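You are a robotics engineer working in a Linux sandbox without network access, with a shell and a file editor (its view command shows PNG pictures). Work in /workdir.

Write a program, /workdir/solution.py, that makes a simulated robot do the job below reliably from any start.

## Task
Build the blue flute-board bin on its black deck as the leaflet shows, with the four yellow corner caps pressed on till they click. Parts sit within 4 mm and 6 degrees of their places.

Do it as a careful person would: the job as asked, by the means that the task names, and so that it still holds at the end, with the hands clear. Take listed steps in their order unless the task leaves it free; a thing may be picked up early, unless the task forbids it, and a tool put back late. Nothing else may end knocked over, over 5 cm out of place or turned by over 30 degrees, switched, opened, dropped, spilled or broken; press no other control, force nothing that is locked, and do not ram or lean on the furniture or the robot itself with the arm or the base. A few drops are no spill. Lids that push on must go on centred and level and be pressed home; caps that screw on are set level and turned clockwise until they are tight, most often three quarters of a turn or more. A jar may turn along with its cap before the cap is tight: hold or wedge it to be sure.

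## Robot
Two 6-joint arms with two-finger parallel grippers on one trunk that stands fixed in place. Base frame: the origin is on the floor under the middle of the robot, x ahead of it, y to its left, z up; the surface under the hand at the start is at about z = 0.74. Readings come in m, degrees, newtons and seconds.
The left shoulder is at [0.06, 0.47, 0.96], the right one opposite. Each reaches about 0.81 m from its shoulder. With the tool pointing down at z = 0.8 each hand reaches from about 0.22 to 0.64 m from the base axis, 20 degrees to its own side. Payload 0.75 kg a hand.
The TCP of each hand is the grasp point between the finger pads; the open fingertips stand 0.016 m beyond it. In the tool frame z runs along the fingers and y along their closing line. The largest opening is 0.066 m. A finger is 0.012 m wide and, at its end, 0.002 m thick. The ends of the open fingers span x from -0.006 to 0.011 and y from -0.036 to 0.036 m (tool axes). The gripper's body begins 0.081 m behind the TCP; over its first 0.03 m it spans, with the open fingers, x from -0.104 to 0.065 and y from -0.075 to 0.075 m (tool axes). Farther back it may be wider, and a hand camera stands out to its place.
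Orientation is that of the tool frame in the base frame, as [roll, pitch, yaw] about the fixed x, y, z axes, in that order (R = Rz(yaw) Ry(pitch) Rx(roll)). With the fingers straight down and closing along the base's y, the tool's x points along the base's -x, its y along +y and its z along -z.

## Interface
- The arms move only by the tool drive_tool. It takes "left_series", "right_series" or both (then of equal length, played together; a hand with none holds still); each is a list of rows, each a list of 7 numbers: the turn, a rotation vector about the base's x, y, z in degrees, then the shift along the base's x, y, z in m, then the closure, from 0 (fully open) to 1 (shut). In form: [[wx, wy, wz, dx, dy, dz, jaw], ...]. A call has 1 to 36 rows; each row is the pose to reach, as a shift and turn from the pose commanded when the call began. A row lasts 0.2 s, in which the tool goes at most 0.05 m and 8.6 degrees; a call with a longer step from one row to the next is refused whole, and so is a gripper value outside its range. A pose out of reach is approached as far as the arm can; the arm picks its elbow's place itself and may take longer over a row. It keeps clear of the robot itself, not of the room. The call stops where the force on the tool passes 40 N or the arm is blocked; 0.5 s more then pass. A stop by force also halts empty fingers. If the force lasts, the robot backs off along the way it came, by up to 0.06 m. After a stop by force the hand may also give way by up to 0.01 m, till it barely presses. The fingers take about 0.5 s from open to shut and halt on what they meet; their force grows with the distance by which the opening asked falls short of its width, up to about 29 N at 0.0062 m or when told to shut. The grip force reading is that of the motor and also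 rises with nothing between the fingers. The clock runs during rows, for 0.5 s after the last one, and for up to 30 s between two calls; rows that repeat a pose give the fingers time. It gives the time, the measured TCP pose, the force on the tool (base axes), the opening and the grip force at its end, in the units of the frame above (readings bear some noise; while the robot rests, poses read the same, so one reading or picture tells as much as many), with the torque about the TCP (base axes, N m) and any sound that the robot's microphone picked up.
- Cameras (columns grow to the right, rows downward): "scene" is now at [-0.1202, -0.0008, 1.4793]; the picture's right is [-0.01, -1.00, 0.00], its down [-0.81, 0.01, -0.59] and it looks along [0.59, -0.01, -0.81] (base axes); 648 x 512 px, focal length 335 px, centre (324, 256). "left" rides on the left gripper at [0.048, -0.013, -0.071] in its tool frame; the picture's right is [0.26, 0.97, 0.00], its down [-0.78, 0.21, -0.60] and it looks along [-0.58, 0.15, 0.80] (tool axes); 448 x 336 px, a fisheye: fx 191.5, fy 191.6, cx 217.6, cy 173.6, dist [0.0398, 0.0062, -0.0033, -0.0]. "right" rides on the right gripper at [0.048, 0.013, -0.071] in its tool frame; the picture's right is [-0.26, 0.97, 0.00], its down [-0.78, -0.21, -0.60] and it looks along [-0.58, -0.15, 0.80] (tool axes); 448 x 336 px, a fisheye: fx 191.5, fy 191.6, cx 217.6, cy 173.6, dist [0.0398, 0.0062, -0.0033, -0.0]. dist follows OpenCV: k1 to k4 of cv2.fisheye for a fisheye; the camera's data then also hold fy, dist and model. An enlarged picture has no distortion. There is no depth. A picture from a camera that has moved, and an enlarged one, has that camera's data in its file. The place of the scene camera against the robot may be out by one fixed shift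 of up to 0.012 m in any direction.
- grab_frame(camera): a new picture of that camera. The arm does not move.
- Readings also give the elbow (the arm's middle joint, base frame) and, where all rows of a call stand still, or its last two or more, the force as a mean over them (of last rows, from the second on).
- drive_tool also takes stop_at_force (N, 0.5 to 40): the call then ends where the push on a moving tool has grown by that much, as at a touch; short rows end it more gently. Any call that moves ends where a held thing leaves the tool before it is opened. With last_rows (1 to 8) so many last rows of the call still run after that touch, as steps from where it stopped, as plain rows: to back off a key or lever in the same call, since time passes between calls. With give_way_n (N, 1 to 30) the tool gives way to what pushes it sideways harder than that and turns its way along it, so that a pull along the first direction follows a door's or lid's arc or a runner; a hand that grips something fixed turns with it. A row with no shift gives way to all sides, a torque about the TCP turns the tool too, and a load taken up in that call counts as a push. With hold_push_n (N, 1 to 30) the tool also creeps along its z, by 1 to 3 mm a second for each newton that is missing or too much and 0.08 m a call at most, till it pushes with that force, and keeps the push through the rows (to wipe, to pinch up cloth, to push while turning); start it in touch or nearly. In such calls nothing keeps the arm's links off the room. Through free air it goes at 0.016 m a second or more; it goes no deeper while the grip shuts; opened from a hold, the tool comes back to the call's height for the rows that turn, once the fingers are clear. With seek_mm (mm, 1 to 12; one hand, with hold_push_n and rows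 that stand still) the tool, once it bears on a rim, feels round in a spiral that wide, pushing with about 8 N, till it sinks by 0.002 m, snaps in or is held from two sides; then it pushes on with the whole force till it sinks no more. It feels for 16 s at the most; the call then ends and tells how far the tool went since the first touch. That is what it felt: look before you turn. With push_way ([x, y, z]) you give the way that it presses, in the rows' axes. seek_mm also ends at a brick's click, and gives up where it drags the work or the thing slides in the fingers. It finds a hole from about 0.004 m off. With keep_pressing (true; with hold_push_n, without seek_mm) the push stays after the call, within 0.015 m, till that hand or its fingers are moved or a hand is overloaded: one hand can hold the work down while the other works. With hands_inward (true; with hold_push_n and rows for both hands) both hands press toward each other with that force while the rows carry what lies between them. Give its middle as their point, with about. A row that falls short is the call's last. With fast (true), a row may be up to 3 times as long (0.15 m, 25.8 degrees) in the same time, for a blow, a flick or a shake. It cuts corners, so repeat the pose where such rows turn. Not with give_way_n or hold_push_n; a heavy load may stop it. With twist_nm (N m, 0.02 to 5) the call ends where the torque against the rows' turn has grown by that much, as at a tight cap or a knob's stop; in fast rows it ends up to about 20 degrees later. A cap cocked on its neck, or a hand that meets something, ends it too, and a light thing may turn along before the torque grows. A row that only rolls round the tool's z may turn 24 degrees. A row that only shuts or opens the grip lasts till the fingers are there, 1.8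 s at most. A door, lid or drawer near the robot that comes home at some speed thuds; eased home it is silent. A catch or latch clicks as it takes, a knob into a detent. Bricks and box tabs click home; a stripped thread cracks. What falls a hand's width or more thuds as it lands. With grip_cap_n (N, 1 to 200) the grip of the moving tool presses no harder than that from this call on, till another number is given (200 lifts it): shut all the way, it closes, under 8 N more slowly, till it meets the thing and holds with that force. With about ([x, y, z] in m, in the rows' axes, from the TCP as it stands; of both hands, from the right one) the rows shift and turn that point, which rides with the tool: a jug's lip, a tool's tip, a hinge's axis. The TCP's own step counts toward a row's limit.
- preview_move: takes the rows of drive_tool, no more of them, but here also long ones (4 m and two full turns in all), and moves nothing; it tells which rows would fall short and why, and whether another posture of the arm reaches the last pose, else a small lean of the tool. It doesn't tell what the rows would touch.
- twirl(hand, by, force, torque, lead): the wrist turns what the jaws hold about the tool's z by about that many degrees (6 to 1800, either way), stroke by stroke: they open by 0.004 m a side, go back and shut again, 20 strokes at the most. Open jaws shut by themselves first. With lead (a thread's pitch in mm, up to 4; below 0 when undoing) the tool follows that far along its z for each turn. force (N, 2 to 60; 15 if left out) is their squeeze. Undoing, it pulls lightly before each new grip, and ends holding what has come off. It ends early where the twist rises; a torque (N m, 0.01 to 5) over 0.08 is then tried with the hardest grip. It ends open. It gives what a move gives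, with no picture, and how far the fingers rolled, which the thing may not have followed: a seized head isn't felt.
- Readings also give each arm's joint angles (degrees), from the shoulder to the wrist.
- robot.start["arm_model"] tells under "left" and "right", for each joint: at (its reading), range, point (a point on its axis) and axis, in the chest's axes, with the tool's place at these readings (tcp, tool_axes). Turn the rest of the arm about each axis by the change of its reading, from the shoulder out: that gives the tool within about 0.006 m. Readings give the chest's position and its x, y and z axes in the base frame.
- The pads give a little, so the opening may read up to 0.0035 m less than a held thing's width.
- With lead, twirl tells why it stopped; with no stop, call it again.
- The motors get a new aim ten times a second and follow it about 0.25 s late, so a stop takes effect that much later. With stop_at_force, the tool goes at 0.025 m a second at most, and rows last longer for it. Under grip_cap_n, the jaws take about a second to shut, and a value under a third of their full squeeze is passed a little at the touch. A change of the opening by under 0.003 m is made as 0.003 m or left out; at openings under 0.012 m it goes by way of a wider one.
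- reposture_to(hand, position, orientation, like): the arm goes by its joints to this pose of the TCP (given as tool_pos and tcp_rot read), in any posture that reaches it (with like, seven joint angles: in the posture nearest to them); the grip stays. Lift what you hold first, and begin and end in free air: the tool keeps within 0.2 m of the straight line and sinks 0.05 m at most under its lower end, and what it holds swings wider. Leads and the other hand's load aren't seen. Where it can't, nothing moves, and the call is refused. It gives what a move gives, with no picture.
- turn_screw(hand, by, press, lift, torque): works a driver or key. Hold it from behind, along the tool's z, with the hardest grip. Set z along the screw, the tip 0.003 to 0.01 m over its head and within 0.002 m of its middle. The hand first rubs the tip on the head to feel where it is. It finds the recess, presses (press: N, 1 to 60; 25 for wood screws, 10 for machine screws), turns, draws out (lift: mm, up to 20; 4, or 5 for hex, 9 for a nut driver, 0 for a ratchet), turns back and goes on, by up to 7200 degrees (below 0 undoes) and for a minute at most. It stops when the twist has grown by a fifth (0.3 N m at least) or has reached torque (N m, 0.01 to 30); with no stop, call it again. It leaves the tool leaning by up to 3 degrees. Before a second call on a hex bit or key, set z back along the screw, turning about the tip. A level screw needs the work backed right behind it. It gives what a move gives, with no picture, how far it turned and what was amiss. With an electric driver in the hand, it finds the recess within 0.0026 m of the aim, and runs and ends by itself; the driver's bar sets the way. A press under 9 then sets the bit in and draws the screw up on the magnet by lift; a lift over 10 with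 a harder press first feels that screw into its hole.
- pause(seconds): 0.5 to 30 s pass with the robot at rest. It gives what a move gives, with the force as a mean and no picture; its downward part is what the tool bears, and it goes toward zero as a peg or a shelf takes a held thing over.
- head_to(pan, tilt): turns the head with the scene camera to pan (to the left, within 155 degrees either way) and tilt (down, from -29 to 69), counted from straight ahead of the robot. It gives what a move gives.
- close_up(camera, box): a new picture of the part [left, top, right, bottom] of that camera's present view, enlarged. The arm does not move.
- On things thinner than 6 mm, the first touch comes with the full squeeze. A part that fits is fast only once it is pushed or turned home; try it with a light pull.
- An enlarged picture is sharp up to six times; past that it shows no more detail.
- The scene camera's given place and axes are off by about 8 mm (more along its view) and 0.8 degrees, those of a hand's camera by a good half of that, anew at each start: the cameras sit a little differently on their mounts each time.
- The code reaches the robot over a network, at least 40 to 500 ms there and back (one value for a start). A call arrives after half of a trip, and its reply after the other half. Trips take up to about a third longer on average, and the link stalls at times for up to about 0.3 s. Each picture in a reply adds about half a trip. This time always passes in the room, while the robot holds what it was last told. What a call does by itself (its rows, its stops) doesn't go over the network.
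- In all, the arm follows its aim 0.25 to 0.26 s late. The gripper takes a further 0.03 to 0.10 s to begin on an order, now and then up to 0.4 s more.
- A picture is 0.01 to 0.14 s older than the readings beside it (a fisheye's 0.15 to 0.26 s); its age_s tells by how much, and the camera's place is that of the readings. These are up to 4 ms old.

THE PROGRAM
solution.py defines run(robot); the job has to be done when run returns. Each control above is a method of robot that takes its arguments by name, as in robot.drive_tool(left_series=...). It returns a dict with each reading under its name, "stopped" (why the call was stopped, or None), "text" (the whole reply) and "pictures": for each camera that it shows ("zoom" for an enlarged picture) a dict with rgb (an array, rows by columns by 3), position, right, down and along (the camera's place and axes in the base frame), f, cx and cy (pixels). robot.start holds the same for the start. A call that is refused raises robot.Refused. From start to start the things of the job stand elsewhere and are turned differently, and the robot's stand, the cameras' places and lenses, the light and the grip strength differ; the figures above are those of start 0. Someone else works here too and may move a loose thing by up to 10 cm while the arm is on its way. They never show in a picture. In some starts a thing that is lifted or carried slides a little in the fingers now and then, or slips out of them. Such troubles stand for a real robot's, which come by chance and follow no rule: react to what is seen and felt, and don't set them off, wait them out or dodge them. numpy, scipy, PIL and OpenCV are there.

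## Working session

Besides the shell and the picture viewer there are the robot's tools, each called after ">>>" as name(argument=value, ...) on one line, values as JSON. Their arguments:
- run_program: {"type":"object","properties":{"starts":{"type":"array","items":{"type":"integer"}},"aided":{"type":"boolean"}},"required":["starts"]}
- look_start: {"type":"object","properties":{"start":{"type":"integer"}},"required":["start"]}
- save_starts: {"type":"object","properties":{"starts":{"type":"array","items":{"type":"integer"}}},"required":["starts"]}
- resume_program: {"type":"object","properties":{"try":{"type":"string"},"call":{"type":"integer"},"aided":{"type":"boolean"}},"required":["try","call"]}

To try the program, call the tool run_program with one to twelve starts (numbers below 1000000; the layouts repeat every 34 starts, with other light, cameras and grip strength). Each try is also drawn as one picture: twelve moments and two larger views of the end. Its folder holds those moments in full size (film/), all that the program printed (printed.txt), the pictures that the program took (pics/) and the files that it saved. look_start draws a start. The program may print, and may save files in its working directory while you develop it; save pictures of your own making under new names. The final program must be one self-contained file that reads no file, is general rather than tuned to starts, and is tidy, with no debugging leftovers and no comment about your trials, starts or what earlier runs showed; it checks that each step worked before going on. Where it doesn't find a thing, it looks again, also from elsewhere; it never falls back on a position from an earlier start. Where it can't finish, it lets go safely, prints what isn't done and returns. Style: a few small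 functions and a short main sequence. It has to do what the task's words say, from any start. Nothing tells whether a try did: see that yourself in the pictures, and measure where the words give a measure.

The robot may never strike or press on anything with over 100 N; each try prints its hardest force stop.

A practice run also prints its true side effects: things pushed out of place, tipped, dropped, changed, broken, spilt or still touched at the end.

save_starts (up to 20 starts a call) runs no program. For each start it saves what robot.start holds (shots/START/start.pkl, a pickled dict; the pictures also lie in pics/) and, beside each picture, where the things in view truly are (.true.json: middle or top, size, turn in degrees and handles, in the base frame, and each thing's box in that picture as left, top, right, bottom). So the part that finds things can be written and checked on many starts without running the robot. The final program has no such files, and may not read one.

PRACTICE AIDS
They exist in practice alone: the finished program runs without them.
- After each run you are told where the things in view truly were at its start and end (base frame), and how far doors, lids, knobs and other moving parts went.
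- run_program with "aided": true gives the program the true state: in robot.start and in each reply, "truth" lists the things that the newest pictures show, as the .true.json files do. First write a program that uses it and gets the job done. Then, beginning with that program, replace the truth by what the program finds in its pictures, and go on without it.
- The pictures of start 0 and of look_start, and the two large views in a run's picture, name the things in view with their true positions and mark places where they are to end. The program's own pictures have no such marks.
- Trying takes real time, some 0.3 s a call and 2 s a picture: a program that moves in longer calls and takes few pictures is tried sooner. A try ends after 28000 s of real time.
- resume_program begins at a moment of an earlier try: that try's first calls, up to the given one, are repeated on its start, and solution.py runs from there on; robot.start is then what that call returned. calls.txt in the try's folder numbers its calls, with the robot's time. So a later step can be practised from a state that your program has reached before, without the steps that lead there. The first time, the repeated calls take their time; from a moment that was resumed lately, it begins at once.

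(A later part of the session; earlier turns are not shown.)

```bash
cd /workdir; cat src/c_arms.py src/d_parts.py src/e_maps.py
```

```text
# ---------------------------------------------------------------- arms

UPPER_ARM, FOREARM, HAND = 305.8, 300.0, 199.7
SAG = np.array([0, -1.52, -0.38, 0, -0.05, 0])
FRICTION = np.array([0.14, 1.22, 0.32, 0.18, 0.23, 0.18])
STIFFNESS = np.array([5.2, 5.2, 5.2, 2, 2, 2])  # N m for each degree
STRETCH = 601.0  # from shoulder to wrist
OPENING = 66.0


def grip_pose(towards=0.0, lean=0.0):
    """Fingers down with the camera behind them as seen along the heading `towards`, leaning ahead by `lean`."""
    return spin(z=towards) @ spin(y=180 - lean)


class Arm:
    def __init__(self, rig, side):
        self.rig, self.side = rig, side
        self.shoulder = 1000 * (np.array(rig.reply['chest position']) + rig.reply['arm_model'][side]['point'][1])
        self.error, self.closure = np.eye(4), 0.0
        self.learnt, self.command, self.anchored = np.zeros((2, 6)), None, False
        self.hand = Body(side + ' hand', GRIPPER, 'black')
        self.grip = Body('grip', parent=self.hand)
        self.fingers = [Body('finger', shape, 'finger', parent=self.hand) for shape in FINGERS]
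        self.links = [Body('link', LINK, 'black'), Body('link', LINK, 'black')]
        self.update(rig.reply)
        self.camera = Camera(side, rig.reply['pictures'][side], self.hand)
        self.solids = [self.hand, *self.fingers, *self.links, Body('camera', HAND_CAMERA, 'black', parent=self.camera)]

    def update(self, reply):
        turn = Rotation.from_euler('xyz', reply[self.side + '_tcp_rot'], degrees=True).as_rotvec(degrees=True)
        self.reading = pose(1000 * np.array(reply[self.side + '_tool_pos']), turn)
        self.joints = self.inverse(self.reading)
        self.opening = 1000 * reply[self.side + '_opening']
        self.force = np.array(reply[self.side + '_ft_force'])
        self.hand.local = self.corrected(self.reading, self.error)
        for finger, side in zip(self.fingers, (1, -1)):
            finger.local = shift(y=side * self.opening / 2)
        self.links[0].local, self.links[1].local = self.forward(self.joints)[:2]

    def forward(self, q):
        """Poses of the upper arm, the forearm and the tool."""
        turns = spin(y=q * [0, 1, 1, 0, 1, 0], z=q * [1, 0, 0, 1, 0, 1])
        upper = placed(turns[0] @ turns[1], self.shoulder)
        fore = placed(upper @ turns[2], apply(upper, (0, 0, UPPER_ARM)))
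        wrist = placed(fore @ turns[3] @ turns[4] @ turns[5], apply(fore, (0, 0, FOREARM)))
        return upper, fore, placed(wrist, apply(wrist, (0, 0, HAND)))

    def wrist(self, T):
        return T[..., :3, 3] - HAND * T[..., :3, 2] - self.shoulder

    def inverse(self, T):
        wrist = self.wrist(T)
        span = norm(wrist, axis=-1)
        bend = arccos((span ** 2 - UPPER_ARM ** 2 - FOREARM ** 2) / (2 * UPPER_ARM * FOREARM))
        rise = arccos(wrist[..., 2] / span) - arccos((span ** 2 + UPPER_ARM ** 2 - FOREARM ** 2) / (2 * UPPER_ARM * span))
        R = spin(y=-rise - bend) @ spin(z=-heading(wrist)) @ T
        return stack(heading(wrist), rise, bend, heading(R[..., 2]), arccos(R[..., 2, 2]), heading(R[..., 2, :2] * [-1, 1]))

    def own_axes(self, T):
        return pose(T[..., :3, 3], stack(0, 0, heading(T[..., :3, 3] - self.shoulder)))

    def corrected(self, T, error):
        """Applies an error of the readings, which is kept in axes that turn with the arm."""
        axes = self.own_axes(T)
        return axes @ error @ inv(axes) @ T

    def learn(self):
        """Takes the hand's fitted pose as the truth behind the present reading."""
        axes = self.own_axes(self.reading)
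        self.error = inv(axes) @ self.hand.local @ inv(self.reading) @ axes

    def joints_for(self, T):
        """Joint angles that put the hand at T, leaning it where the arm is too short."""
        aim = self.corrected(T, inv(self.error))
        aim = aim @ inv(self.corrected(aim, self.error)) @ T
        out = aim[:3, 3] - self.shoulder
        lean = arccos(aim[:3, 2] @ unit(out)) - arccos((out @ out + HAND ** 2 - STRETCH ** 2) / (2 * HAND * norm(out)))
        return self.inverse(placed(pose(turn=unit(np.cross(aim[:3, 2], out)) * max(lean, 0)) @ aim, aim[:3, 3]))

    def line(self, T, speed):
        """Joint angles, row by row, that take the tool straight to T."""
        start, end = self.joints, self.joints_for(T)
        steps = [self.forward(q)[2] for q in np.linspace(start, end, 9)]
        a, b = steps[0][:3, 3], steps[-1][:3, 3]
        turn = 8 * max(norm(turn_between(A, B)) for A, B in zip(steps, steps[1:]))
        count = int(max(norm(b - a) / speed, turn / min(6.5, speed / 2))) + 1
        return [self.inverse(placed(self.forward(start + (end - start) * t)[2], a + (b - a) * t))
                for t in np.linspace(0, 1, count + 1)[1:]]

    def trail(self, q, way):
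        """By how much each joint stays behind its command as it turns that way."""
        weight = np.ones(6)
        weight[1] = (UPPER_ARM * np.sin(np.radians(q[1])) + FOREARM * np.sin(np.radians(q[1] + q[2]))) / 500
        return (SAG + way * FRICTION) * weight + np.where(way > 0, self.learnt[1], self.learnt[0])

    def play(self, commands, **options):
        """Commands one set of joint angles after the other; tells whether all were played."""
        for first in range(0, len(commands), 30):
            poses = [self.forward(q)[2] for q in commands[first:first + 30]]
            rows = [[*turn_between(self.command, T), *(T - self.command)[:3, 3] / 1000, self.closure] for T in poses]
            reply = self.rig.drive(**{self.side + '_series': rows + rows[-1:]}, fast=not options, **options)
            self.command = poses[-1]
            if reply['stopped'] or 'out of reach' in reply['text']:
                self.command, self.anchored = self.forward(self.joints + SAG)[2], False
                return False
        return True

    def follow(self, path, free=True, **options):
        """Leads each joint along the path by what it trails; in `free` air it learns how much that is."""
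        lead, last, way, commands = self.inverse(self.command) - self.joints, self.joints, np.zeros(6), []
        for q in path:
            moving = abs(q - last) > 0.04
            way, last = np.where(moving, np.sign(q - last), way), np.where(moving, q, last)
            commands.append(q + np.where(way, self.trail(q, way), lead))
        if self.play(commands, **options) and free:
            self.learnt = np.clip(self.learnt + 0.6 * (path[-1] - self.joints) * [way < 0, way > 0], -1, 1)

    def move(self, T, speed=40, **options):
        self.learnt *= self.anchored * np.exp(-norm(T[:3, 3] - self.hand.T[:3, 3]) / 300)
        self.follow(self.line(T, speed), **options)

    def press(self, force):
        """Pushes straight down with that force through the joints' springs, then eases off."""
        heights = np.array([self.forward(self.joints + step)[2][2, 3] for step in np.eye(7, 6) / 10])
        levers = np.degrees(heights[6] - heights[:6]) / 100
        slack = self.joints + self.trail(self.joints, np.clip(levers * 20, -1, 1))
        self.play([slack + part * force * levers / STIFFNESS for part in (0.2, 0.4, 0.6, 0.8, 1, 1)])
        self.play([self.joints + self.trail(self.joints, np.zeros(6))])

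    def anchor(self):
        """Commands the present pose outright, which is needed at the start and after a stop."""
        if not self.anchored:
            self.command, self.anchored = self.forward(self.joints + SAG)[2], True
            angles = Rotation.from_matrix(self.command[:3, :3]).as_euler('xyz', degrees=True)
            self.rig.take(self.rig.robot.reposture_to(
                hand=self.side, position=list(self.command[:3, 3] / 1000), orientation=list(angles)))

    def settle(self, T, within=1.5, tries=4):
        """Moves to T and corrects till the tool is that near it."""
        for _ in range(tries):
            self.move(T, 15)
            if norm(self.hand.T[:3, 3] - T[:3, 3]) < within and norm(turn_between(self.hand.T, T)) < 1:
                break

    def open_to(self, width, **options):
        self.closure = float(np.clip(1 - width / OPENING, 0, 1))
        return self.rig.drive(**{self.side + '_series': [[0, 0, 0, 0, 0, 0, self.closure]] * 2}, **options)


class Rig:
    """The robot with its cameras, and the things it knows of."""

    def __init__(self, robot):
        self.robot, self.reply, self.things = robot, robot.start, []
        self.floor = self.room = None
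        self.platform = Body('platform', PLATFORM, 'black')
        self.scene = Camera('scene', robot.start['pictures']['scene'])
        self.arms = self.left, self.right = Arm(self, 'left'), Arm(self, 'right')

    def take(self, reply):
        self.reply = reply
        for arm in self.arms:
            arm.update(reply)
        return reply

    def drive(self, **arguments):
        return self.take(self.robot.drive_tool(**arguments))

    def all(self, kind):
        return [thing for thing in self.things if thing.kind is kind]

    @property
    def deck(self):
        return self.all(DECK)[0]

    def holder(self, thing):
        return next((arm for arm in self.arms if thing.parent is arm.grip), None)

    def on(self, base):
        return [thing for thing in self.things if thing.rides_on(base)]

    def loose(self):
        return [thing for thing in self.things if thing.kind.holds and not thing.parent]

    def solids(self):
        return [*self.things, *self.left.solids, *self.right.solids, self.platform]

    def picture(self, camera, points=None, margin=12):
        """A new picture: the whole view, or an enlargement round the points."""
        if points is None:
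            return Picture(camera, self.robot.grab_frame(camera=camera.name)['pictures'][camera.name])
        size = camera.first.size
        pixels = np.clip(camera.first.project(points), 0, size)
        shape = size / size[0] if camera is self.scene else np.ones(2)
        half = shape * np.clip(((np.ptp(pixels, axis=0) / 2 + margin) / shape).max(), size[0] / 12, size[1] / 2 - 1)
        middle = np.clip((pixels.min(0) + pixels.max(0)) / 2, half, size - half)
        corners = [int(v) for v in (*(middle - half), *(middle + half))]
        return Picture(camera, self.robot.close_up(camera=camera.name, box=corners)['pictures']['zoom'])

    def fit(self, pictures, bodies, free, reach=0):
        shares = fit(pictures, bodies, free, self.solids(), reach)
        for arm in self.arms:
            arm.learn()
        return shares



# ---------------------------------------------------------------- the parts

def grasps(height, headings, leans, offsets=(0,), aside=0):
    """Poses of the tool on a part, each with what it costs: the first lean and the first offset are best."""
    return [(spin(z=towards) @ shift(offset, aside, height) @ grip_pose(0, lean),
             abs(lean - leans[0]) / 15 + abs(offset - offsets[0]) / 30)
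            for towards, lean, offset in itertools.product(headings, leans, offsets)]


class Kind:
    """A kind of thing. `width` is what the jaws close on, `holds` are for carrying it and `handles` for dragging
    the deck by it, `entry` is how far above its seat it engages, and `twins` how many of its turns are alike."""

    def __init__(self, name, shape, colour, width=0.0, holds=(), handles=(), entry=0, twins=1, tilts=(0,)):
        self.name, self.shape, self.colour, self.width = name, shape, colour, width
        self.holds, self.handles, self.entry, self.tilts = holds, handles, entry, tilts
        self.twins = spin(z=np.arange(twins) * 360 / twins)
        self.foot = shape.corners[shape.corners[:, 2] < 1]


ALONG, ACROSS, TILTS = (0, 180), (90, 270), (0, 6, -6, 12, -12, 18, -18)
SILLS = [grasp for side in (1, -1) for grasp in grasps(27, ALONG, (10, 30, 45), (-50,), 70 * side)
         + grasps(27, ACROSS, (10, 30, 45), (-25,), 100 * side)]
DECK = Kind('deck', deck_shape(), 'black', 7.7, handles=SILLS, twins=2)
STAND = Kind('stand', Shape([box((-110, 110), (-30, 30), (0, 26.5))]), 'brown')
RACK = Kind('rack', rack_shape(), 'brown')
POST = Kind('post', post_shape(), 'grey', 20, grasps(100, ALONG + ACROSS, (10, 0, 20, 30, 45, 60, 70)),
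            grasps(100, ALONG + ACROSS, (10, 40)), entry=23)
LONG_WALL = Kind('long wall', wall_shape(189, 87), 'blue', 4, grasps(81, ALONG, (10, 0, 20, 30), (0, -20, -40)),
                 grasps(81, ALONG, (10, 30), (-35,)), entry=90, twins=2, tilts=TILTS)
SHORT_WALL = Kind('short wall', wall_shape(129, 89.5), 'blue', 4, grasps(84, ALONG, (10, 0, 20, 30), (0, -15)),
                  grasps(84, ALONG, (10, 30), (-10,)), entry=90, twins=2, tilts=TILTS)
CHANNEL = Kind('channel', Shape([box((-89, 89), (-6, 6), (0, 16))]), 'grey', 12,
               grasps(19, ALONG, (10, 0, 20, 30, 40), (-20, 0, -40)), entry=14, twins=2, tilts=TILTS)
CAP = Kind('cap', Shape([lathe([(15, 0), (15, 13), (12, 16)], 32)], step=1), 'yellow', 30,
           grasps(19, range(0, 360, 30), (10, 0, 20, 30, 40)), entry=9, twins=12)

CORNERS = shift([-100, 100, 100, -100], [-70, -70, 70, 70]) @ spin(z=[0, 90, 180, 270])
STEPS = [(POST, CORNERS @ shift(z=5.9)),
         (LONG_WALL, shift(0, [-70, 70], 28)),
         (SHORT_WALL, shift([-100, 100], 0, 28) @ spin(z=90)),
         (SHORT_WALL, shift([0], 0, 5.9) @ spin(z=90)),
         (CHANNEL, shift(0, [-70, 70], 101)),
         (CAP, CORNERS @ shift(z=117.9))]
LOADS = {STAND: [(POST, shift(x, 0, 6)) for x in (-82.5, -27.5, 27.5, 82.5)],
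         RACK: [(SHORT_WALL if y < 25 else LONG_WALL, shift(0, y, 8)) for y in range(-100, 101, 50)]}
COUNTS = {RACK: 1, DECK: 1, STAND: 1, CAP: 4, CHANNEL: 2}


class Thing(Body):
    def __init__(self, kind, local=None, parent=None):
        super().__init__(kind.name, kind.shape, kind.colour, local, parent)
        self.kind, self.home = kind, None


def corners_of(*bodies):
    return np.vstack([apply(body.T, body.shape.corners) for body in bodies])


# ---------------------------------------------------------------- maps of the table

CELL, MAP_CORNER, MAP_SHAPE = 2.0, np.array([60, -700]), (720, 480)  # rows run along y, columns along x


def cells(points):
    return np.int32((points[..., :2] - MAP_CORNER) / CELL + 0.5)


def read(chart, points):
    column, row = np.moveaxis(cells(points), -1, 0)
    return chart[row.clip(0, MAP_SHAPE[0] - 1), column.clip(0, MAP_SHAPE[1] - 1)]


def spread(poses, points):
    """The points as they lie under each of the poses."""
    return points @ np.swapaxes(poses[..., :3, :3], -1, -2) + poses[..., None, :3, 3]


def grown(chart, by):
    size = 2 * int(by / CELL) + 1
    return cv2.dilate(chart.astype(np.float32), cv2.getStructuringElement(cv2.MORPH_ELLIPSE, (size, size)))


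def distances(mask):
    return CELL * cv2.distanceTransform(np.uint8(~mask), cv2.DIST_L2, 5).clip(0, 500)


def relief(things):
    """How high the things stand over each cell, with a margin round them."""
    heights = np.zeros(MAP_SHAPE, np.float32)
    for piece in sorted((apply(t.T, piece) for t in things for piece in t.shape.pieces), key=lambda p: p[:, 2].max()):
        cv2.fillConvexPoly(heights, cv2.convexHull(cells(piece)), piece[:, 2].max() - TABLE)
    return grown(heights, 4)
```

```bash
cd /workdir; cat src/f_survey.py src/g_planning.py
```

```text
# ---------------------------------------------------------------- finding things

COLOURS = 'table', 'black', 'grey', 'blue', 'yellow', 'brown'
MAP_POINTS = stack(*np.meshgrid(*(a + CELL * np.arange(n) for a, n in zip(MAP_CORNER, MAP_SHAPE[::-1]))), TABLE)
SCENE_DOUBT, LYING_DOUBT, STORED_DOUBT = (8, 8, 12, 0.8, 0.8, 0.8), (4, 4, 0.3, 0.1, 0.1, 2), (1.5, 1, 0.3, 0.7, 0.7, 2)
FOUND = 0.4


class TopView:
    """The colours in some pictures of one camera, laid out on the map of the table."""

    def __init__(self, pictures):
        self.eye = pictures[0].camera.T[:3, 3]
        rgb, self.unseen = np.zeros((*MAP_SHAPE, 3)), np.ones(MAP_SHAPE, bool)
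        for picture in pictures:
            pixels = picture.project(MAP_POINTS)
            shown = picture.shows(pixels)
            rgb[shown], self.unseen[shown] = sample(picture.rgb, pixels)[shown] * picture.camera.gains, False
        self.masks = colour_masks(rgb)

    def paint(self, bodies):
        """Where the bodies appear, each with the number of its colour."""
        labels = np.zeros(MAP_SHAPE, np.uint8)
        for body in sorted(bodies, key=lambda b: (b.parent is not None, -norm(b.T[:3, 3] - self.eye))):
            T, number = body.T, COLOURS.index(body.colour) if body.colour in COLOURS else 1
            for piece in body.shape.pieces:
                rays = apply(T, piece) - self.eye
                spots = self.eye + rays * (TABLE - self.eye[2]) / np.minimum(rays[:, 2:], -10)
                cv2.fillConvexPoly(labels, cv2.convexHull(cells(spots)), number)
        return labels

    def evidence(self, others):
        """For each colour, what a cell counts inside a thing's outline; for the table's, what it counts round it."""
        unknown = self.unseen | (grown(self.paint(others), 2) > 0)
        inside = [np.where(unknown, 0.25, self.masks[colour]) for colour in COLOURS[1:]]
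        return np.float32([np.where(unknown, -0.15, 0.7 * (self.masks['table'] - 1)), *inside])

    def match(self, evidence, group, T, reach):
        """The best score of a group, whose first member carries the rest, within reach of T, and where that is."""
        before, group[0].local = group[0].local, T
        labels, group[0].local = self.paint(group), before
        outline = cv2.dilate(labels, np.ones((9, 9)))
        x, y, width, height = cv2.boundingRect(outline)
        labels, outline = (a[y:y + height, x:x + width] for a in (labels, outline))
        steps, scores = int(reach / CELL), np.zeros((1, 1), np.float32)
        for number in np.unique(labels[outline > 0]):
            peers = (outline > 0) & ((labels > 0) == (number > 0))
            window = cv2.getRectSubPix(evidence[number], (width + 2 * steps, height + 2 * steps),
                                       (x + (width - 1) / 2, y + (height - 1) / 2))
            scores = scores + cv2.matchTemplate(window, np.float32(peers & (labels == number)), cv2.TM_CCORR) / peers.sum()
        _, score, _, where = cv2.minMaxLoc(scores)
        return score, shift(*(np.array(where) - steps) * CELL * 0.95) @ T

    def search(self, evidence, group, places, reach):
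        """The best match of a group at any turn within reach of the places."""
        yaws = np.arange(0, 360 if len(group) > 1 else 360 / len(group[0].kind.twins), 8)
        found = [self.match(evidence, group, on_table(x, y, yaw), reach) for x, y, _ in places for yaw in yaws]
        for step in (3, 1):
            best = sorted(found, key=lambda match: -match[0])[:step]
            found = [self.match(evidence, group, T @ spin(z=k * step), 10 * step) for _, T in best for k in range(-2, 3)]
        return max(found, key=lambda match: match[0], default=(0, None))


def doubts(rig, things):
    return {t: STORED_DOUBT if t.parent else LYING_DOUBT for t in things if t.parent is not rig.deck and not rig.holder(t)}


def follow_moves(rig, view):
    """Finds the things that have been moved, and forgets small parts that are not where they were."""
    for thing in [thing for thing in rig.things if not thing.parent]:
        group = rig.on(thing)
        evidence = view.evidence([solid for solid in rig.solids() if solid not in group])
        here = view.match(evidence, group, thing.T, 2)[0]
        score, T = view.search(evidence, group, [thing.T[:3, 3]], 130)
        if score > max(FOUND, here + 0.06):
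            thing.local = T
        elif here < 0.03 and thing.kind.holds:
            rig.things.remove(thing)


def find_missing(rig, view):
    """Adds what the view shows of the things that are not known."""
    for kind, count in COUNTS.items():
        for _ in range(count - sum(thing.kind is kind for thing in rig.things)):
            first, evidence = Thing(kind), view.evidence(rig.solids())
            group = [first, *(Thing(part, place, first) for part, place in LOADS.get(kind, ()))]
            reach = 90 if kind in LOADS else 310
            places = box(np.arange(170 + reach, 790, 2 * reach), np.arange(reach - 620, 700, 2 * reach), (0,))
            likely = read(distances(evidence[COLOURS.index(kind.colour)] > 0.8), places) < 1.5 * reach
            score, first.local = view.search(evidence, group, places[likely], reach)
            if score < FOUND:
                break
            rig.things += group


def chart_room(rig, view):
    """Maps the free top of the table; whatever hides it at the back is taken to rise steeply from there."""
    top = np.uint8((view.masks['table'] > 0.3) | (grown(view.paint(rig.things), 8) > 0))
    top = cv2.morphologyEx(cv2.morphologyEx(top, cv2.MORPH_CLOSE, np.ones((7, 7))), cv2.MORPH_OPEN, np.ones((21, 21)))
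    labels = cv2.connectedComponents(top)[1]
    rig.floor = labels == read(labels, rig.deck.T[:3, 3])
    rig.room = np.maximum(3 * distances(rig.floor | (MAP_POINTS[..., 0] < 620)), relief([rig.platform]))


def orient_posts(rig, posts):
    """Tries each post all four ways round and keeps the one whose grooves match."""
    picture = rig.picture(rig.scene, corners_of(*posts), 4)
    rig.fit([picture], posts, doubts(rig, posts))
    for post in posts:
        turns, scores = post.local @ spin(z=[0, 90, 180, 270]), []
        for post.local in turns:
            found, strength = Edges(picture, [post], rig.solids()).contrasts(0)
            scores.append(((strength * (abs(found) < 1.2)).max(1) - 0.3).sum())
        post.local = turns[np.argmax(scores)]


def survey(rig):
    """Brings all that is known of the table up to date from the scene camera."""
    pictures = [rig.picture(rig.scene, box((200, 800), (y - 210, y + 210), (TABLE,)), 0) for y in (-400, 0, 400)]
    view = TopView(pictures)
    follow_moves(rig, view)
    find_missing(rig, view)
    if not all(rig.all(kind) for kind in (DECK, STAND, RACK)):
        raise Trouble('the deck, the stand or the rack is not to be seen')
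    lying = [thing for thing in rig.things if not rig.holder(thing)]
    if rig.floor is None:
        for reach in (10, 0):
            rig.fit(pictures, lying, {rig.scene: SCENE_DOUBT, **doubts(rig, lying)}, reach)
        chart_room(rig, TopView(pictures))
    rig.fit(pictures, lying, doubts(rig, lying), 6)
    posts = [post for post in rig.all(POST) if post.parent in rig.all(STAND)]
    if posts:
        orient_posts(rig, posts)


# ---------------------------------------------------------------- planning

FINGER_SKIN = FINGERS[0].skin(10)
GRIPPER_SKIN = np.vstack([GRIPPER.skin(14) * [1.08, 1.04, 1] + [0, 0, 4], box((36, 50, 68), (-28, -10, 10, 28), (-66, -95))])
GRIP_COST = 3.0
Way = namedtuple('Way', 'arm part grasp seat cost tilt', defaults=[0])


def has_room(poses, kind, heights):
    """Whether the gripper, open for that kind of part, stays above the relief at each pose."""
    finger = FINGER_SKIN + [0, kind.width / 2 + 10, 0]
    points = spread(np.float32(poses), np.float32(np.vstack([finger, finger * [1, -1, 1], GRIPPER_SKIN])))
    return (points[..., 2] - TABLE > read(heights, points)).all(-1)


def strain(arm, poses):
    """What each pose costs the arm; infinite where it is out of reach."""
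    costs, near = np.full(len(poses), np.inf), norm(arm.wrist(poses), axis=1) < 640
    if near.any():
        aims = arm.corrected(poses[near], inv(arm.error))
        span, (roll, pitch, twist) = norm(arm.wrist(aims), axis=1), abs(arm.inverse(aims)[:, 3:]).T
        cost = 2 * ramp(span, 555, 595) ** 2 + ramp(pitch, 40, 18) + ramp(roll, 45, 110) + 2 * ramp(twist, 80, 150)
        fine = (span > 160) & (span < 595) & (pitch > 18) & (pitch < 118) & (roll < 110) & (twist < 150)
        costs[near] = np.where(fine, cost, np.inf)
    return costs


def surroundings(rig, *without):
    """The relief of all that is not on the deck."""
    return np.maximum(rig.room, relief(t for t in rig.things if not (t.rides_on(rig.deck) or rig.holder(t) or t in without)))


def picks(rig, part):
    """The arms and grasps that can take a part, the deck aside; each with the tilt sideways that suits it best."""
    if rig.holder(part):
        return [Way(rig.holder(part), part, inv(part.local), None, 0)]
    kind, heights, found = part.kind, surroundings(rig, part), []
    for arm, (grasp, cost) in itertools.product(rig.arms, kind.holds):
        poses = part.T @ grasp @ spin(x=kind.tilts)
        costs = np.where(has_room(poses, kind, heights), cost + strain(arm, poses) + np.abs(kind.tilts) / 4, np.inf)
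        if costs.min() < np.inf:
            found.append(Way(arm, part, grasp, None, costs.min(), kind.tilts[costs.argmin()]))
    return found


def ways_to(rig, kind, seats):
    """All ways to take a part of that kind and set it in one of the seats."""
    parts = [t for t in rig.all(kind) if rig.holder(t)] or [t for t in rig.all(kind) if t.parent is not rig.deck]
    places, built = np.concatenate([seat @ kind.twins for seat in seats]), relief(rig.on(rig.deck))
    return [way._replace(seat=seat) for part in parts for way in picks(rig, part)
            for seat in places[has_room(rig.deck.T @ places @ way.grasp, kind, built)]]


def costs_with(ways, decks):
    """What each way costs with the deck at each of the poses."""
    known = {}
    for way in ways:
        tool = way.seat @ shift(z=way.part.kind.entry) @ way.grasp
        key = way.arm, (tool.round(2) + 0.0).tobytes()
        if key not in known:
            known[key] = np.float32(strain(way.arm, decks @ tool))
        yield way.cost + known[key]


def best_way(rig, ways, deck):
    """The cheapest way that has room both at the part and at its seat with the deck at that pose, and its cost."""
    costs, built, around = np.ravel(list(costs_with(ways, deck[None]))), relief(rig.on(rig.deck)), surroundings(rig)
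    for k in np.argsort(costs)[:np.isfinite(costs).sum()]:
        way = ways[k]
        if (has_room(deck @ way.seat @ way.grasp, way.part.kind, around)
                and has_room(rig.deck.T @ inv(deck) @ way.part.T @ way.grasp, way.part.kind, built)):
            return way, costs[k]
    return None, np.inf


def gaps(poses, points, mask):
    """How far the points stay from the mask under each pose."""
    chart = distances(mask)
    return np.concatenate([read(chart, spread(some, points)).min(1) for some in np.array_split(poses, 20)])


def footprint(kind):
    low, high = kind.shape.corners.min(0), kind.shape.corners.max(0)
    return box(*(np.linspace(low[k], high[k], int((high - low)[k] / 22) + 2) for k in (0, 1)), (0,))


def deck_poses(rig):
    """The deck's present pose and all others that have room, with a price for coming near other things."""
    own, points = relief([rig.deck]) > 0, footprint(DECK)
    fixed = relief(rig.on(*rig.all(STAND)) + rig.on(*rig.all(RACK))) > 0
    barred = fixed | (grown(rig.floor | own, 16) == 0) | (rig.room > 0)
    poses = on_table(*box(range(210, 700, 18), range(-400, 450, 18), range(0, 360, 9)).T)
    poses = poses[read(distances(barred), poses[:, :3, 3]) > 85]
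    poses = np.concatenate([[rig.deck.T], poses[gaps(poses, points, barred) > 7]])
    to_fixed, to_loose = gaps(poses, points, barred), gaps(poses, points, relief(rig.loose()) > 0)
    return poses, 1.5 * ramp(to_fixed, 30, 5) + ramp(to_loose, 30, 5) + 6 * (to_loose < 5)


def handles(rig):
    """The ways to take hold of the deck, by a sill or by a part that is in it."""
    found = []
    for part in rig.on(rig.deck):
        heights = relief(t for t in rig.on(rig.deck) if t is not part)
        found += [Way(arm, part, grasp, inv(rig.deck.T) @ part.T, cost) for grasp, cost in part.kind.handles
                  if has_room(part.T @ grasp, part.kind, heights) for arm in rig.arms if not rig.on(arm.grip)]
    return found


def drag_graph(rig, poses, prices, holds):
    """Nodes are the deck's poses, first at rest and then once for each handle; links take hold, drag or let go."""
    count, around, links = len(poses), surroundings(rig), []
    marks = np.hstack([poses[:, :2, 3], 120 * poses[:, :2, 0]])
    pairs = cKDTree(marks).query_pairs(28, output_type='ndarray')
    a, b = np.vstack([pairs, pairs[:, ::-1]]).T
    lengths = norm(marks[a] - marks[b], axis=1) / 200
    for k, way in enumerate(holds, 1):
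        tools = poses @ way.seat @ way.grasp
        costs = strain(way.arm, tools)
        for some in np.array_split(np.flatnonzero(np.isfinite(costs)), 10):
            costs[some[~has_room(tools[some], way.part.kind, around)]] = np.inf
        fine = np.isfinite(costs)
        nodes, steps = np.flatnonzero(fine), fine[a] & fine[b]
        links += [(GRIP_COST + (way.cost + costs[nodes]) / 2, nodes, k * count + nodes),
                  (0.01 + prices[nodes], k * count + nodes, nodes),
                  (lengths[steps] * (1 + 3 * prices + costs)[b[steps]], k * count + a[steps], k * count + b[steps])]
    weights, sources, targets = (np.concatenate(column) for column in zip(*links))
    return csr_matrix((weights, (sources, targets)), shape=[count * (len(holds) + 1)] * 2)


def best_drag(rig, ways):
    """The handle and path of the first drag toward the best pose for the open seats; none if the deck is there."""
    (poses, prices), holds = deck_poses(rig), handles(rig)
    efforts, before = dijkstra(drag_graph(rig, poses, prices, holds), indices=0, return_predecessors=True)
    goals = np.flatnonzero(np.isfinite(efforts[:len(poses)]))
    goals = goals[::len(goals) // 2500 + 1]
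    by_seat = {}
    for way, costs in zip(ways, costs_with(ways, poses[goals])):
        key = tuple(way.seat[:3, 3].round())
        by_seat[key] = np.minimum(by_seat.get(key, np.inf), costs)
    costs = np.array(list(by_seat.values()))
    totals = efforts[goals] + costs.min(0) + np.minimum(costs - np.nan_to_num(costs.min(0)), GRIP_COST).sum(0)
    for node in goals[np.argsort(totals)[:min(300, np.isfinite(totals).sum())]]:
        if best_way(rig, ways, poses[node])[0]:
            trail = []
            while node > 0:
                trail, node = [divmod(node, len(poses))] + trail, before[node]
            first = list(itertools.takewhile(lambda step: step[0], trail))
            return (holds[first[0][0] - 1], poses[[step[1] for step in first]]) if first else (None, None)
    raise Trouble('the deck cannot be brought within reach')


def way_aside(rig, part, path):
    """A way to lay a small part down well away from the deck's path and from all other things."""
    busy = (surroundings(rig, part) > 0) | ~rig.floor
    busy[tuple(cells(spread(path, footprint(DECK))).reshape(-1, 2).T[::-1])] = True
    spots = on_table(*box(range(220, 700, 20), range(-640, 660, 20), range(0, 360, 30)).T)
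    room = gaps(spots, footprint(part.kind), busy)
    spots, prices = spots[room > 15], (4 * ramp(room, 60, 15) + 4 * ramp(abs(spots[:, 1, 3]), 450, 100))[room > 15]
    built, around = relief(rig.on(rig.deck)), np.maximum(surroundings(rig, part), relief(rig.on(rig.deck)))
    for way in sorted(picks(rig, part), key=lambda way: way.cost):
        costs = prices + strain(way.arm, spots @ way.grasp)
        for spot in spots[np.argsort(costs)[:min(50, np.isfinite(costs).sum())]]:
            if has_room(part.T @ way.grasp, part.kind, built) and has_room(spot @ way.grasp, part.kind, around):
                return way._replace(seat=spot)
    return None


def in_the_way(rig, path):
    """The small parts that the deck would push on its path."""
    points = spread(path, footprint(DECK))
    return [part for part in rig.loose() if read(relief([part]), points).any()]
```

```bash
cd /workdir; cat src/h_handling.py src/i_main.py; cat trace_run.py
```

```text
# ---------------------------------------------------------------- handling

HAND_DOUBT, FIRST_DOUBT, MOUNT_DOUBT = (3, 3, 3, 1, 1, 1), (15, 15, 12, 4, 4, 4), (4, 4, 8, 0.5, 0.5, 0.5)
HELD_DOUBT, SEATED_DOUBT = (3, 0.4, 3, 0.5, 3, 0.5), (1.5, 1.5, 3, 1, 1, 1)
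CEILING = TABLE + 150
SEEN = 0.45


def calibrate(arm):
    """Finds how the hand's camera sits from the fingers in its picture, over a background that shows them."""
    nominal = arm.camera.local
    arm.anchor()
    for step in (0, 50, 50, 50):
        arm.move(shift(y=step * np.sign(arm.shoulder[1])) @ arm.hand.T)
        if min(arm.rig.fit([arm.rig.picture(arm.camera)], arm.fingers, {arm.camera: MOUNT_DOUBT}, 12).values()) > 0.5:
            return
        arm.camera.local = nominal


def get_bearings(arm):
    """Finds where the hand truly is from all that its camera sees."""
    rig = arm.rig
    pictures, lying = [rig.picture(arm.camera)], [thing for thing in rig.things if not rig.holder(thing)]
    for reach in (30, 10):
        rig.fit(pictures, lying, {arm.hand: FIRST_DOUBT}, reach)


def look(arm, bodies, spots, reach=0, also=()):
    """Measures the hand, what it holds and the bodies in close views of the spots; the first body must show."""
    rig = arm.rig
    pictures = [rig.picture(arm.camera), rig.picture(arm.camera, spots), rig.picture(rig.scene, spots)]
    free = {arm.hand: HAND_DOUBT, arm.grip: HELD_DOUBT, **doubts(rig, bodies), **dict(also)}
    for wide in (reach, 15):
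        shares = rig.fit(pictures, bodies, free, wide)
        if shares[bodies[0]] > SEEN:
            return shares
    raise Trouble(f'the {bodies[0].name} is not where it was')


def travel(arm, T):
    """Goes up, across and down, so that the fingers and what they hold clear everything."""
    hanging = arm.hand.T[2, 3] - corners_of(*arm.fingers, *arm.rig.on(arm.grip))[:, 2].min()
    for stop in (raised(arm.hand.T, CEILING + hanging), raised(T, CEILING + hanging), T):
        if norm(stop - arm.hand.T) > 3:
            arm.move(stop)
        arm.anchor()


def park(arm):
    side = np.sign(arm.shoulder[1])
    rest = placed(grip_pose(-20 * side), (280, 560 * side, 1080))
    if norm(rest - arm.hand.T) > 20:
        travel(arm, rest)


def grip(arm, part, grasp):
    """Comes down on a part, looking again as it nears, and shuts the fingers on it."""
    near = [thing for thing in arm.rig.things if thing is not part and norm((thing.T - part.T)[:2, 3]) < 250]
    spots = apply(part.T @ grasp, box((-45, 45), (-30, 30), (-15, 45)))
    arm.open_to(part.kind.width + 20)
    travel(arm, shift(z=60) @ part.T @ grasp)
    get_bearings(arm)
    for height in (40, 25, 0):
        arm.settle(shift(z=height) @ part.T @ grasp, 1.5)
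        look(arm, [part, *near], spots, 6 * (height > 30))
    arm.settle(part.T @ grasp, 1)
    arm.open_to(0)
    arm.grip.local = np.eye(4)
    if abs(arm.opening - part.kind.width + 1) > 2.5:
        raise Trouble(f'the {part.name} is not between the fingers')


def let_go(arm, kind):
    arm.open_to(kind.width + 18)
    arm.move(shift(z=40) @ arm.hand.T, 12)


def take(way):
    arm, part = way.arm, way.part
    grip(arm, part, way.grasp @ spin(x=way.tilt))
    part.home = part.parent, part.local
    part.ride_on(arm.grip)
    arm.grip.local = spin(x=-way.tilt)
    arm.move(shift(z=45) @ arm.hand.T, 8)
    look(arm, [part], corners_of(part), 6)


def carry_to(arm, part, T):
    """Where the hand must be for the part to be at T."""
    return T @ inv(part.T) @ arm.hand.T


def lay_down(arm, part, spot):
    travel(arm, carry_to(arm, part, spot @ shift(z=40)))
    get_bearings(arm)
    look(arm, [part], corners_of(part), 6)
    arm.move(carry_to(arm, part, spot @ shift(z=8)), 8)
    arm.move(carry_to(arm, part, spot @ shift(z=-6)), 2, free=False)
    part.parent, part.local = None, spot
    let_go(arm, part.kind)


def offset(arm, part, base, seat, reach=0):
    """How far each corner of a held part's foot is from where it belongs, in the seat's axes."""
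    foot, group = part.kind.foot, arm.rig.on(base)
    spots = np.vstack([apply(part.T, foot), apply(base.T @ seat @ shift(z=part.kind.entry), foot)])
    if look(arm, [part, *group], spots, reach)[base] < SEEN:
        raise Trouble(f'the {base.name} is not where it was')
    return apply(inv(base.T @ seat) @ part.T, foot) - foot


def engage(arm, part, base, seat):
    """Lines a held part up just above its seat, by sight, and lowers it till it has entered."""
    entry = part.kind.entry

    def above(height):
        return carry_to(arm, part, base.T @ seat @ shift(z=height))

    travel(arm, above(entry + 35))
    get_bearings(arm)
    offset(arm, part, base, seat, 8)
    for attempt in range(10):
        arm.move(above(entry + 20), 15)
        arm.move(above(entry + 4), 2)
        if abs(offset(arm, part, base, seat)[:, :2]).max() < 0.8 + 0.15 * attempt:
            arm.move(above(max(entry - 10, 2)), 2, free=False)
            if offset(arm, part, base, seat)[:, 2].max() < entry - 3:
                return
    raise Trouble(f'the {part.name} does not enter its seat')


def push_home(arm, part, base, seat):
    """Slides an entered part down and presses till it is seen to be home."""
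    for force in (10, 18, 26, 32):
        height = (inv(base.T @ seat) @ part.T)[2, 3]
        if height > 8:
            arm.move(carry_to(arm, part, base.T @ seat @ shift(z=3)), 5, free=False)
        arm.press(force)
        if offset(arm, part, base, seat, 4)[:, 2].max() < 2:
            return
    raise Trouble(f'the {part.name} does not go home')


def insert(arm, part, base, seat):
    engage(arm, part, base, seat)
    push_home(arm, part, base, seat)
    part.ride_on(base)
    let_go(arm, part.kind)
    try:
        look(arm, [part, *(t for t in arm.rig.on(base) if t is not part)], corners_of(part), also={part: SEATED_DOUBT})
    finally:
        part.local = seat


def drag(way, path):
    """Slides the deck along a path by one of its handles."""
    arm, deck = way.arm, way.arm.rig.deck
    grip(arm, way.part, way.grasp)
    held = inv(deck.T) @ arm.hand.T
    joints = np.array([arm.joints, *(arm.joints_for(T @ held) for T in path[1:])])
    joints[1:-1] = (joints[:-2] + joints[1:-1] + joints[2:]) / 3
    arm.follow([a + (b - a) * t for a, b in zip(joints, joints[1:]) for t in (1 / 3, 2 / 3, 1)], free=False)
    arm.press(5)
    T = arm.hand.T @ inv(held)
    deck.local = on_table(*T[:2, 3], heading(T[:3, 0]))
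    let_go(arm, way.part.kind)


# ---------------------------------------------------------------- the job

def open_seats(rig):
    """The kind of part that is next, and its seats that are still empty."""
    taken = [part.local[:3, 3] for part in rig.on(rig.deck) if part.parent]
    for kind, seats in STEPS:
        seats = [seat for seat in seats if all(norm(seat[:3, 3] - place) > 4 for place in taken)]
        if seats:
            return kind, seats
    return None, []


def advance(rig, kind, seats):
    """Sets one part, or moves the deck or a small part in its way so that one can be set."""
    ways = ways_to(rig, kind, seats)
    if not ways:
        raise Trouble(f'no {kind.name} can be taken')
    way, cost = best_way(rig, ways, rig.deck.T)
    handle, path = best_drag(rig, ways) if not way or cost > way.cost + 1.5 else (None, None)
    if not handle:
        if not rig.holder(way.part):
            take(way)
        return insert(way.arm, way.part, rig.deck, way.seat)
    for part in in_the_way(rig, path):
        aside = way_aside(rig, part, path)
        if aside and not rig.on(aside.arm.grip):
            take(aside)
            return lay_down(aside.arm, part, aside.seat)
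    return drag(handle, path)


def back_off(rig):
    """After trouble, lifts each hand clear; it keeps a part that it has taken and opens on anything else."""
    for arm in rig.arms:
        for part in rig.on(arm.grip):
            if arm.opening < part.kind.width - 3:
                rig.things.remove(part)
        if not rig.on(arm.grip):
            arm.open_to(arm.opening + 15)


def run(robot):
    rig, troubles = Rig(robot), []
    for arm in rig.arms:
        calibrate(arm)
    for _ in range(70):
        try:
            for arm in rig.arms:
                park(arm)
            survey(rig)
            kind, seats = open_seats(rig)
            if not seats:
                return print('The bin is built.')
            advance(rig, kind, seats)
        except Trouble as trouble:
            troubles.append(str(trouble))
            back_off(rig)
            if len(troubles) > 3:
                break
    print('Not finished:', troubles)
"""runs sol.run with logging; resumes when RESUME is set"""
import os
os.environ['OMP_NUM_THREADS']=os.environ['OPENBLAS_NUM_THREADS']='1'
import sys,time,traceback,numpy as np,cv2,sol as S,dbg,off
from dbg import log
cv2.setNumThreads(1)
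def v6(T): return np.r_[T[:3,3],S.turn_between(np.eye(4),T)].round(1).tolist()
def flat(T): return '(%.0f,%.0f,%.0f)'%(*T[:2,3],S.heading(T[:3,0]))
def wrap(name,before=None,after=None):
    f=getattr(S,name)
    def g(*a,**k):
        if before: before(*a,**k)
        r=f(*a,**k)
        if after: after(r,*a,**k)
        return r
    setattr(S,name,g)
def way(w): return '%s %s %s lean %.0f head %.0f tilt %d cost %.1f'%(w.arm.side,w.part.name,flat(w.part.T),S.arccos(-w.grasp[2,2]),S.heading(-(w.part.T@w.grasp)[:3,0]),w.tilt,w.cost)
def check(rig):
    """compares the model with the truth, when aided"""
    tr=rig.robot.truth
    if not tr: return
    bad=[]; T=[(t,b) for t in tr for b in off.things_of([t])]; pairs=[]
    for t,b in T:
        c=rig.all(b.kind)
        if c: pairs.append((t,b,min(c,key=lambda m:S.norm(S.apply(m.T,m.shape.middle)-1000*np.array(t['centre'])))))
        else: bad.append('missing '+b.name)
    P=np.array([S.apply(m.T,m.shape.middle) for t,b,m in pairs]); Q=1000*np.array([t['centre'] for t,b,m in pairs]); ok=S.norm(P-Q,axis=1)<45
    for _ in range(3):
        R=S.Rotation.align_vectors((Q[ok]-Q[ok].mean(0))*[1,1,0],(P[ok]-P[ok].mean(0))*[1,1,0])[0]; E=R.apply(P-P[ok].mean(0))+Q[ok].mean(0)-Q; E[:,2]=P[:,2]-Q[:,2]; d=S.norm(E,axis=1); ok=d<max(5,np.median(d)*2)
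    yaw=R.as_rotvec(degrees=True)[2]
    for (t,b,m),e in zip(pairs,E):
        per={S.POST:360,S.CAP:1}.get(b.kind,180); a=(S.heading(m.T[:3,0])+yaw-t['yaw']+per/2)%per-per/2
        if S.norm(e)>4 or abs(a)>4 or t.get('tilt',0)>2: bad.append('%s%s e%s a%.0f tilt%s'%(b.name,flat(b.T),e.round().tolist(),a,t.get('tilt')))
    if bad: log('  DIFFERS',bad)
def trace():
    wrap('survey',lambda rig:dbg.keep(S,rig),lambda r,rig:check(rig))
    wrap('take',lambda w:log('TAKE',way(w)))
    wrap('drag',lambda w,p:log('DRAG',way(w),flat(p[0]),'->',flat(p[-1]),len(p)))
    wrap('lay_down',lambda arm,part,spot:log('LAY',part.name,flat(spot)))
    wrap('insert',lambda arm,part,base,seat:log('INSERT',part.name,flat(seat),'joints',arm.joints_for(S.carry_to(arm,part,base.T@seat)).round().tolist()))
    wrap('offset',None,lambda r,arm,part,base,seat,*a:log('  offset',v6(S.inv(base.T@seat)@part.T),'grip',v6(arm.grip.local),'F',arm.force.tolist()))
    p0=S.Arm.press
    def press(self,f): z=self.hand.T[2,3]; p0(self,f); log('  press',f,'sank %.1f'%(z-self.hand.T[2,3]))
    S.Arm.press=press
    t0=S.Trouble.__init__
    def init(self,*a): t0(self,*a); log('TROUBLE',*a)
    S.Trouble.__init__=init
def run(robot,resume=None):
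    trace()
    if resume:
        robot,rig=dbg.resume(S,robot,*resume); S.Rig=lambda r:rig; S.calibrate=lambda a:None
    else: robot=dbg.hook(S,robot)
    try: S.run(robot)
    except Exception: log(traceback.format_exc()); raise
```

```bash
cd /workdir; cat dbg.py off.py ov.py t3.py mont.py; ls; ls runs; ls runs/017_start2 | head -30
```

```text
"""development helpers: logging, overlays, recording of fits, truth"""
import os,sys,time,pickle,io,numpy as np,cv2
np.set_printoptions(linewidth=200,suppress=True,precision=2)
LOG=[None]; N=[0]; P=[0]; CALLS=[0]; T0=time.time()
def log(*a):
    if LOG[0] is None: LOG[0]=open('log.txt','a',buffering=1)
    print('[%d %ds]'%(CALLS[0],time.time()-T0),*a,file=LOG[0])
def overlay(S,pic,bodies,solids,scale=1.5):
    im=cv2.resize(pic.rgb,None,fx=scale,fy=scale,interpolation=cv2.INTER_CUBIC); im=(255*(im/255.)**0.75).astype(np.uint8)
    e=S.Edges(pic,bodies,solids,False)
    if len(e.owner):
        f,s=e.contrasts(0); ok=((abs(f)<.8)&(s>.15)).any(1)
        for p,o in zip(e.pixels,ok): cv2.circle(im,tuple(((p+.5)*scale*16-8).astype(int)),13,(0,255,0) if o else (255,0,0),-1,cv2.LINE_AA,4)
    return im
def row(ims):
    H=max(i.shape[0] for i in ims); return np.hstack([np.pad(i,((0,H-i.shape[0]),(0,0),(0,0))) for i in ims])
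def shapes(S):
    out={}
    for k,v in vars(S).items():
        if isinstance(v,S.Shape): out[k]=v
        elif isinstance(v,S.Kind): out[k+'.shape']=v.shape
    out['F0'],out['F1']=S.FINGERS
    return out
def dump(S,name,pictures,bodies,free,solids,reach):
    names={id(v):k for k,v in shapes(S).items()}; order=[]
    def ix(b):
        if b is None: return None
        if not any(b is o for o in order): ix(b.parent); order.append(b)
        return [b is o for o in order].index(True)
    rec=dict(pictures=[(ix(p.camera),p.info) for p in pictures],bodies=[ix(b) for b in bodies],free=[(ix(b),d) for b,d in free.items()],solids=[ix(b) for b in solids],reach=reach)
    rec['tree']=[(b.name,names.get(id(b.shape)),b.colour,b.local,ix(b.parent),{k:v for k,v in vars(b).items() if k in ('gains',)}) for b in order]
    pickle.dump(rec,open(name,'wb'))
def load(S,name):
    rec=pickle.load(open(name,'rb')); sh=shapes(S); B=[]; run=os.path.dirname(os.path.dirname(name))
    for n,s,c,l,p,x in rec['tree']: b=S.Body(n,sh.get(s),c,l,None if p is None else B[p]); vars(b).update(x); B.append(b)
    files=sorted((f for f in os.listdir(run+'/pics') if f.endswith('.png') and not f.startswith('000_')),key=lambda f:int(f.split('_')[0]))
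    pics=[S.Picture(B[c],dict(d,rgb=cv2.imread(os.path.join(run,'pics',d['file'] if isinstance(d['file'],str) else files[d['file']]))[...,::-1].copy())) for c,d in rec['pictures']]
    return pics,[B[k] for k in rec['bodies']],{B[k]:d for k,d in rec['free']},[B[k] for k in rec['solids']],rec['reach']
def delta(S,A,B): D=S.inv(A)@B; return np.r_[D[:3,3],S.turn_between(np.eye(4),D)]
def hook(S,robot):
    f0=S.fit; p0=S.Picture.__init__; os.makedirs('ov',exist_ok=True)
    for k,d in robot.start.get('pictures',{}).items(): d['file']='000_%s.png'%k
    def init(self,camera,data): p0(self,camera,data); self.info={k:v for k,v in data.items() if k!='rgb'}
    S.Picture.__init__=init
    def fit(pictures,bodies,free,solids,reach=0):
        name='%03d'%N[0]; N[0]+=1; dump(S,'ov/%s.pkl'%name,pictures,bodies,free,solids,reach)
        before={b:b.local for b in free}; t=time.time(); r=f0(pictures,bodies,free,solids,reach); t=time.time()-t
        short=lambda b:b.name.split()[-1]
        log('fit#%s %.1fs'%(name,t),' '.join('%s=%.2f'%(short(b)[:2],v) for b,v in r.items()),'|',' '.join('%s[%s]'%(short(b),' '.join('%.1f'%v for v in delta(S,before[b],b.local))) for b in free if abs(delta(S,before[b],b.local)).max()>0.7))
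        return r
    S.fit=fit
    class R:
        start=robot.start; Refused=robot.Refused; truth=None
        def __getattr__(s,k):
            def call(**a):
                CALLS[0]+=1; o=getattr(robot,k)(**a)
                for c,d in (o.get('pictures') or {}).items(): d['file']=P[0]; P[0]+=1
                if o.get('truth'): R.truth=o['truth']
                if k in ('drive_tool','reposture_to'):
                    known=('stops so far','t:','left_','right_','left joints','right joints','chest','head')
                    extra=[l[:150] for l in o['text'].split('\n') if not l.startswith(known)]
                    if extra: log('  says',extra)
                return o
            return call
    return R()
def named(S):
    out=shapes(S); out.update({k:v for k,v in vars(S).items() if isinstance(v,S.Kind)}); return out
def keep(S,rig):
    names={id(v):k for k,v in named(S).items()}; names[id(rig.robot)]='robot'
    class Pk(pickle.Pickler):
        def persistent_id(s,o): return names.get(id(o))
    for c in (rig.scene,rig.left.camera,rig.right.camera): c.first.masks={}
    Pk(open('state_%d.pkl'%CALLS[0],'wb')).dump(rig); log('SURVEY')
def resume(S,robot,run,call):
    import glob
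    robot=hook(S,robot); CALLS[0]=call; names=named(S); names['robot']=robot
    class Un(pickle.Unpickler):
        def persistent_load(s,k): return names[k]
    rig=Un(open(glob.glob('/workdir/runs/%s*/state_%d.pkl'%(run,call))[0],'rb')).load()
    return robot,rig
"""offline helpers"""
import pickle,json,numpy as np,cv2,time,sol as S
from sol import *
np.set_printoptions(linewidth=200,suppress=True,precision=2)
KINDS={'bin deck':DECK,'grooved':POST,'long bin':LONG_WALL,'short bin':SHORT_WALL,'edge chan':CHANNEL,'corner cap':CAP}
def things_of(truth):
    out=[]
    for t in truth:
        for k,kind in KINDS.items():
            if t['name'].startswith(k): out.append(Thing(kind,pose((t['centre'][0]*1000,t['centre'][1]*1000,t['foot_top_z'][0]*1000),(0,0,t['yaw']))))
    return out
def from_truth(rig,truth):
    rig.things=things_of(truth); of=lambda *k:[t for t in rig.things if t.kind in k]
    posts=sorted(of(POST),key=lambda t:-t.T[1,3]); walls=sorted(of(SHORT_WALL,LONG_WALL),key=lambda t:t.T[0,3])
    for kind,ps,turn in ((STAND,posts,0),(RACK,walls,-90)):
        P=np.array([p.T[:3,3] for p in ps]); h=Thing(kind,on_table(*P.mean(0)[:2],heading(P[-1]-P[0])+turn)); rig.things.append(h)
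        for p in ps: p.ride_on(h)
def load(s):
    class R: start=pickle.load(open(f'shots/{s}/start.pkl','rb'))
    rig=Rig(R); return rig,json.load(open(f'shots/{s}/pics/000_scene.true.json'))['things']
"""ov.py run fit-numbers...: refit and draw"""
import sys,glob,numpy as np,cv2,time,sol as S,dbg
run=glob.glob('runs/'+sys.argv[1]+'*')[0]; rows=[]; scale=1.2
for n in sys.argv[2:]:
    if n.startswith('x'): scale=float(n[1:]); continue
    pics,bodies,free,solids,reach=dbg.load(S,'%s/ov/%03d.pkl'%(run,int(n.rstrip('p')))); before={b:b.local for b in free}
    if not n.endswith('p'):
        t=time.time(); r=S.fit(pics,bodies,free,solids,reach); print(n,'%.2fs'%(time.time()-t),[(b.name,round(float(v),2)) for b,v in r.items()],[(b.name,dbg.delta(S,before[b],b.local).round(1).tolist()) for b in free])
    rows.append(dbg.row([dbg.overlay(S,p,bodies,solids,scale) for p in pics]))
W=max(r.shape[1] for r in rows); cv2.imwrite('v/m.png',np.vstack([np.pad(r,((0,0),(0,W-r.shape[1]),(0,0))) for r in rows])[...,::-1])
"""kinematic dry run of the planner"""
from off import *
import sys
def dry(s,verbose=False):
    rig,tr=load(s); from_truth(rig,tr); p=rig.scene.first
    fit([p],[t for t in rig.things if t.colour!='brown'],{rig.scene:(10,10,10,1,1,1)},rig.solids(),20)
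    v=TopView([p]); v.masks['table']=np.maximum(v.masks['table'],(grown(v.paint(rig.left.solids+rig.right.solids),10)>0)&(MAP_POINTS[...,0]<720)&(abs(MAP_POINTS[...,1])<560)&(MAP_POINTS[...,0]>330)); chart_room(rig,v)
    out=[]; lean=lambda w:round(float(arccos(-w.grasp[2,2])))
    def take(w): out.append('%s%s%d%s'%(w.arm.side[0].upper(),w.part.name[:2],lean(w),'t%d'%w.tilt if w.tilt else ''))
    def insert(arm,part,base,seat): part.parent,part.local=base,seat
    def lay(arm,part,spot): part.local=spot; out[-1]+='>aside'
    def drag(w,path): rig.deck.local=path[-1]; out.append('[%s %s>%d,%d,%d]'%(w.arm.side[0].upper(),w.part.name[:2],*path[-1][:2,3],heading(path[-1][:3,0])))
    S.take,S.insert,S.lay_down,S.drag=take,insert,lay,drag; t=time.time()
    try:
        for _ in range(45):
            kind,seats=open_seats(rig)
            if not seats: break
            advance(rig,kind,seats)
        else: out.append('LOOP')
    except Trouble as e: out.append('TROUBLE '+str(e))
    print(s,'%.0fs'%(time.time()-t),'n=%d'%len(out),' '.join(out),flush=True); return rig
if __name__=='__main__':
    for s in map(int,sys.argv[1:]): dry(s)
import sys
from PIL import Image
def mont(files,out,cols=2,scale=1.0):
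    ims=[Image.open(f).convert('RGB') if isinstance(f,str) else Image.fromarray(f) for f in files]
    w=max(i.width for i in ims);h=max(i.height for i in ims)
    w=int(w*scale);h=int(h*scale)
    rows=(len(ims)+cols-1)//cols
    M=Image.new('RGB',(w*cols,h*rows))
    for k,i in enumerate(ims):
        M.paste(i.resize((int(i.width*scale),int(i.height*scale)),Image.LANCZOS),((k%cols)*w,(k//cols)*h))
    M.save(out)
if __name__=='__main__':
    mont(sys.argv[4:],sys.argv[1],int(sys.argv[2]),float(sys.argv[3]))
__pycache__
an1.py
an2.py
an3.py
an4.py
an5.py
build.sh
cal1.py
cal2.py
cal3.py
dbg.py
dev.py
dimfit.py
ex1.py
exp1.py
kin0.py
lay.py
meas.py
mont.py
off.py
ov.py
pics
plot.py
runs
shots
sol.py
solution.py
src
start0
t1.py
t2.py
t3.py
topview.py
trace_run.py
v
vis0.py
xp.py
002_start1
003_start1
004_start2
005_start2
006_start2
007_start3
008_start2
009_start2
010_start2
011_start2
012_start2
013_start2
014_start2
015_start2
015_start5
016_start17
016_start2
017_start1
017_start2
calls.txt
film
film.png
log.txt
ov
pics
printed.txt
solution.py
state_121.pkl
state_149.pkl
state_227.pkl
state_289.pkl
state_348.pkl
state_404.pkl
state_458.pkl
state_485.pkl
state_549.pkl
state_605.pkl
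state_618.pkl
state_631.pkl
state_65.pkl
state_8.pkl
```

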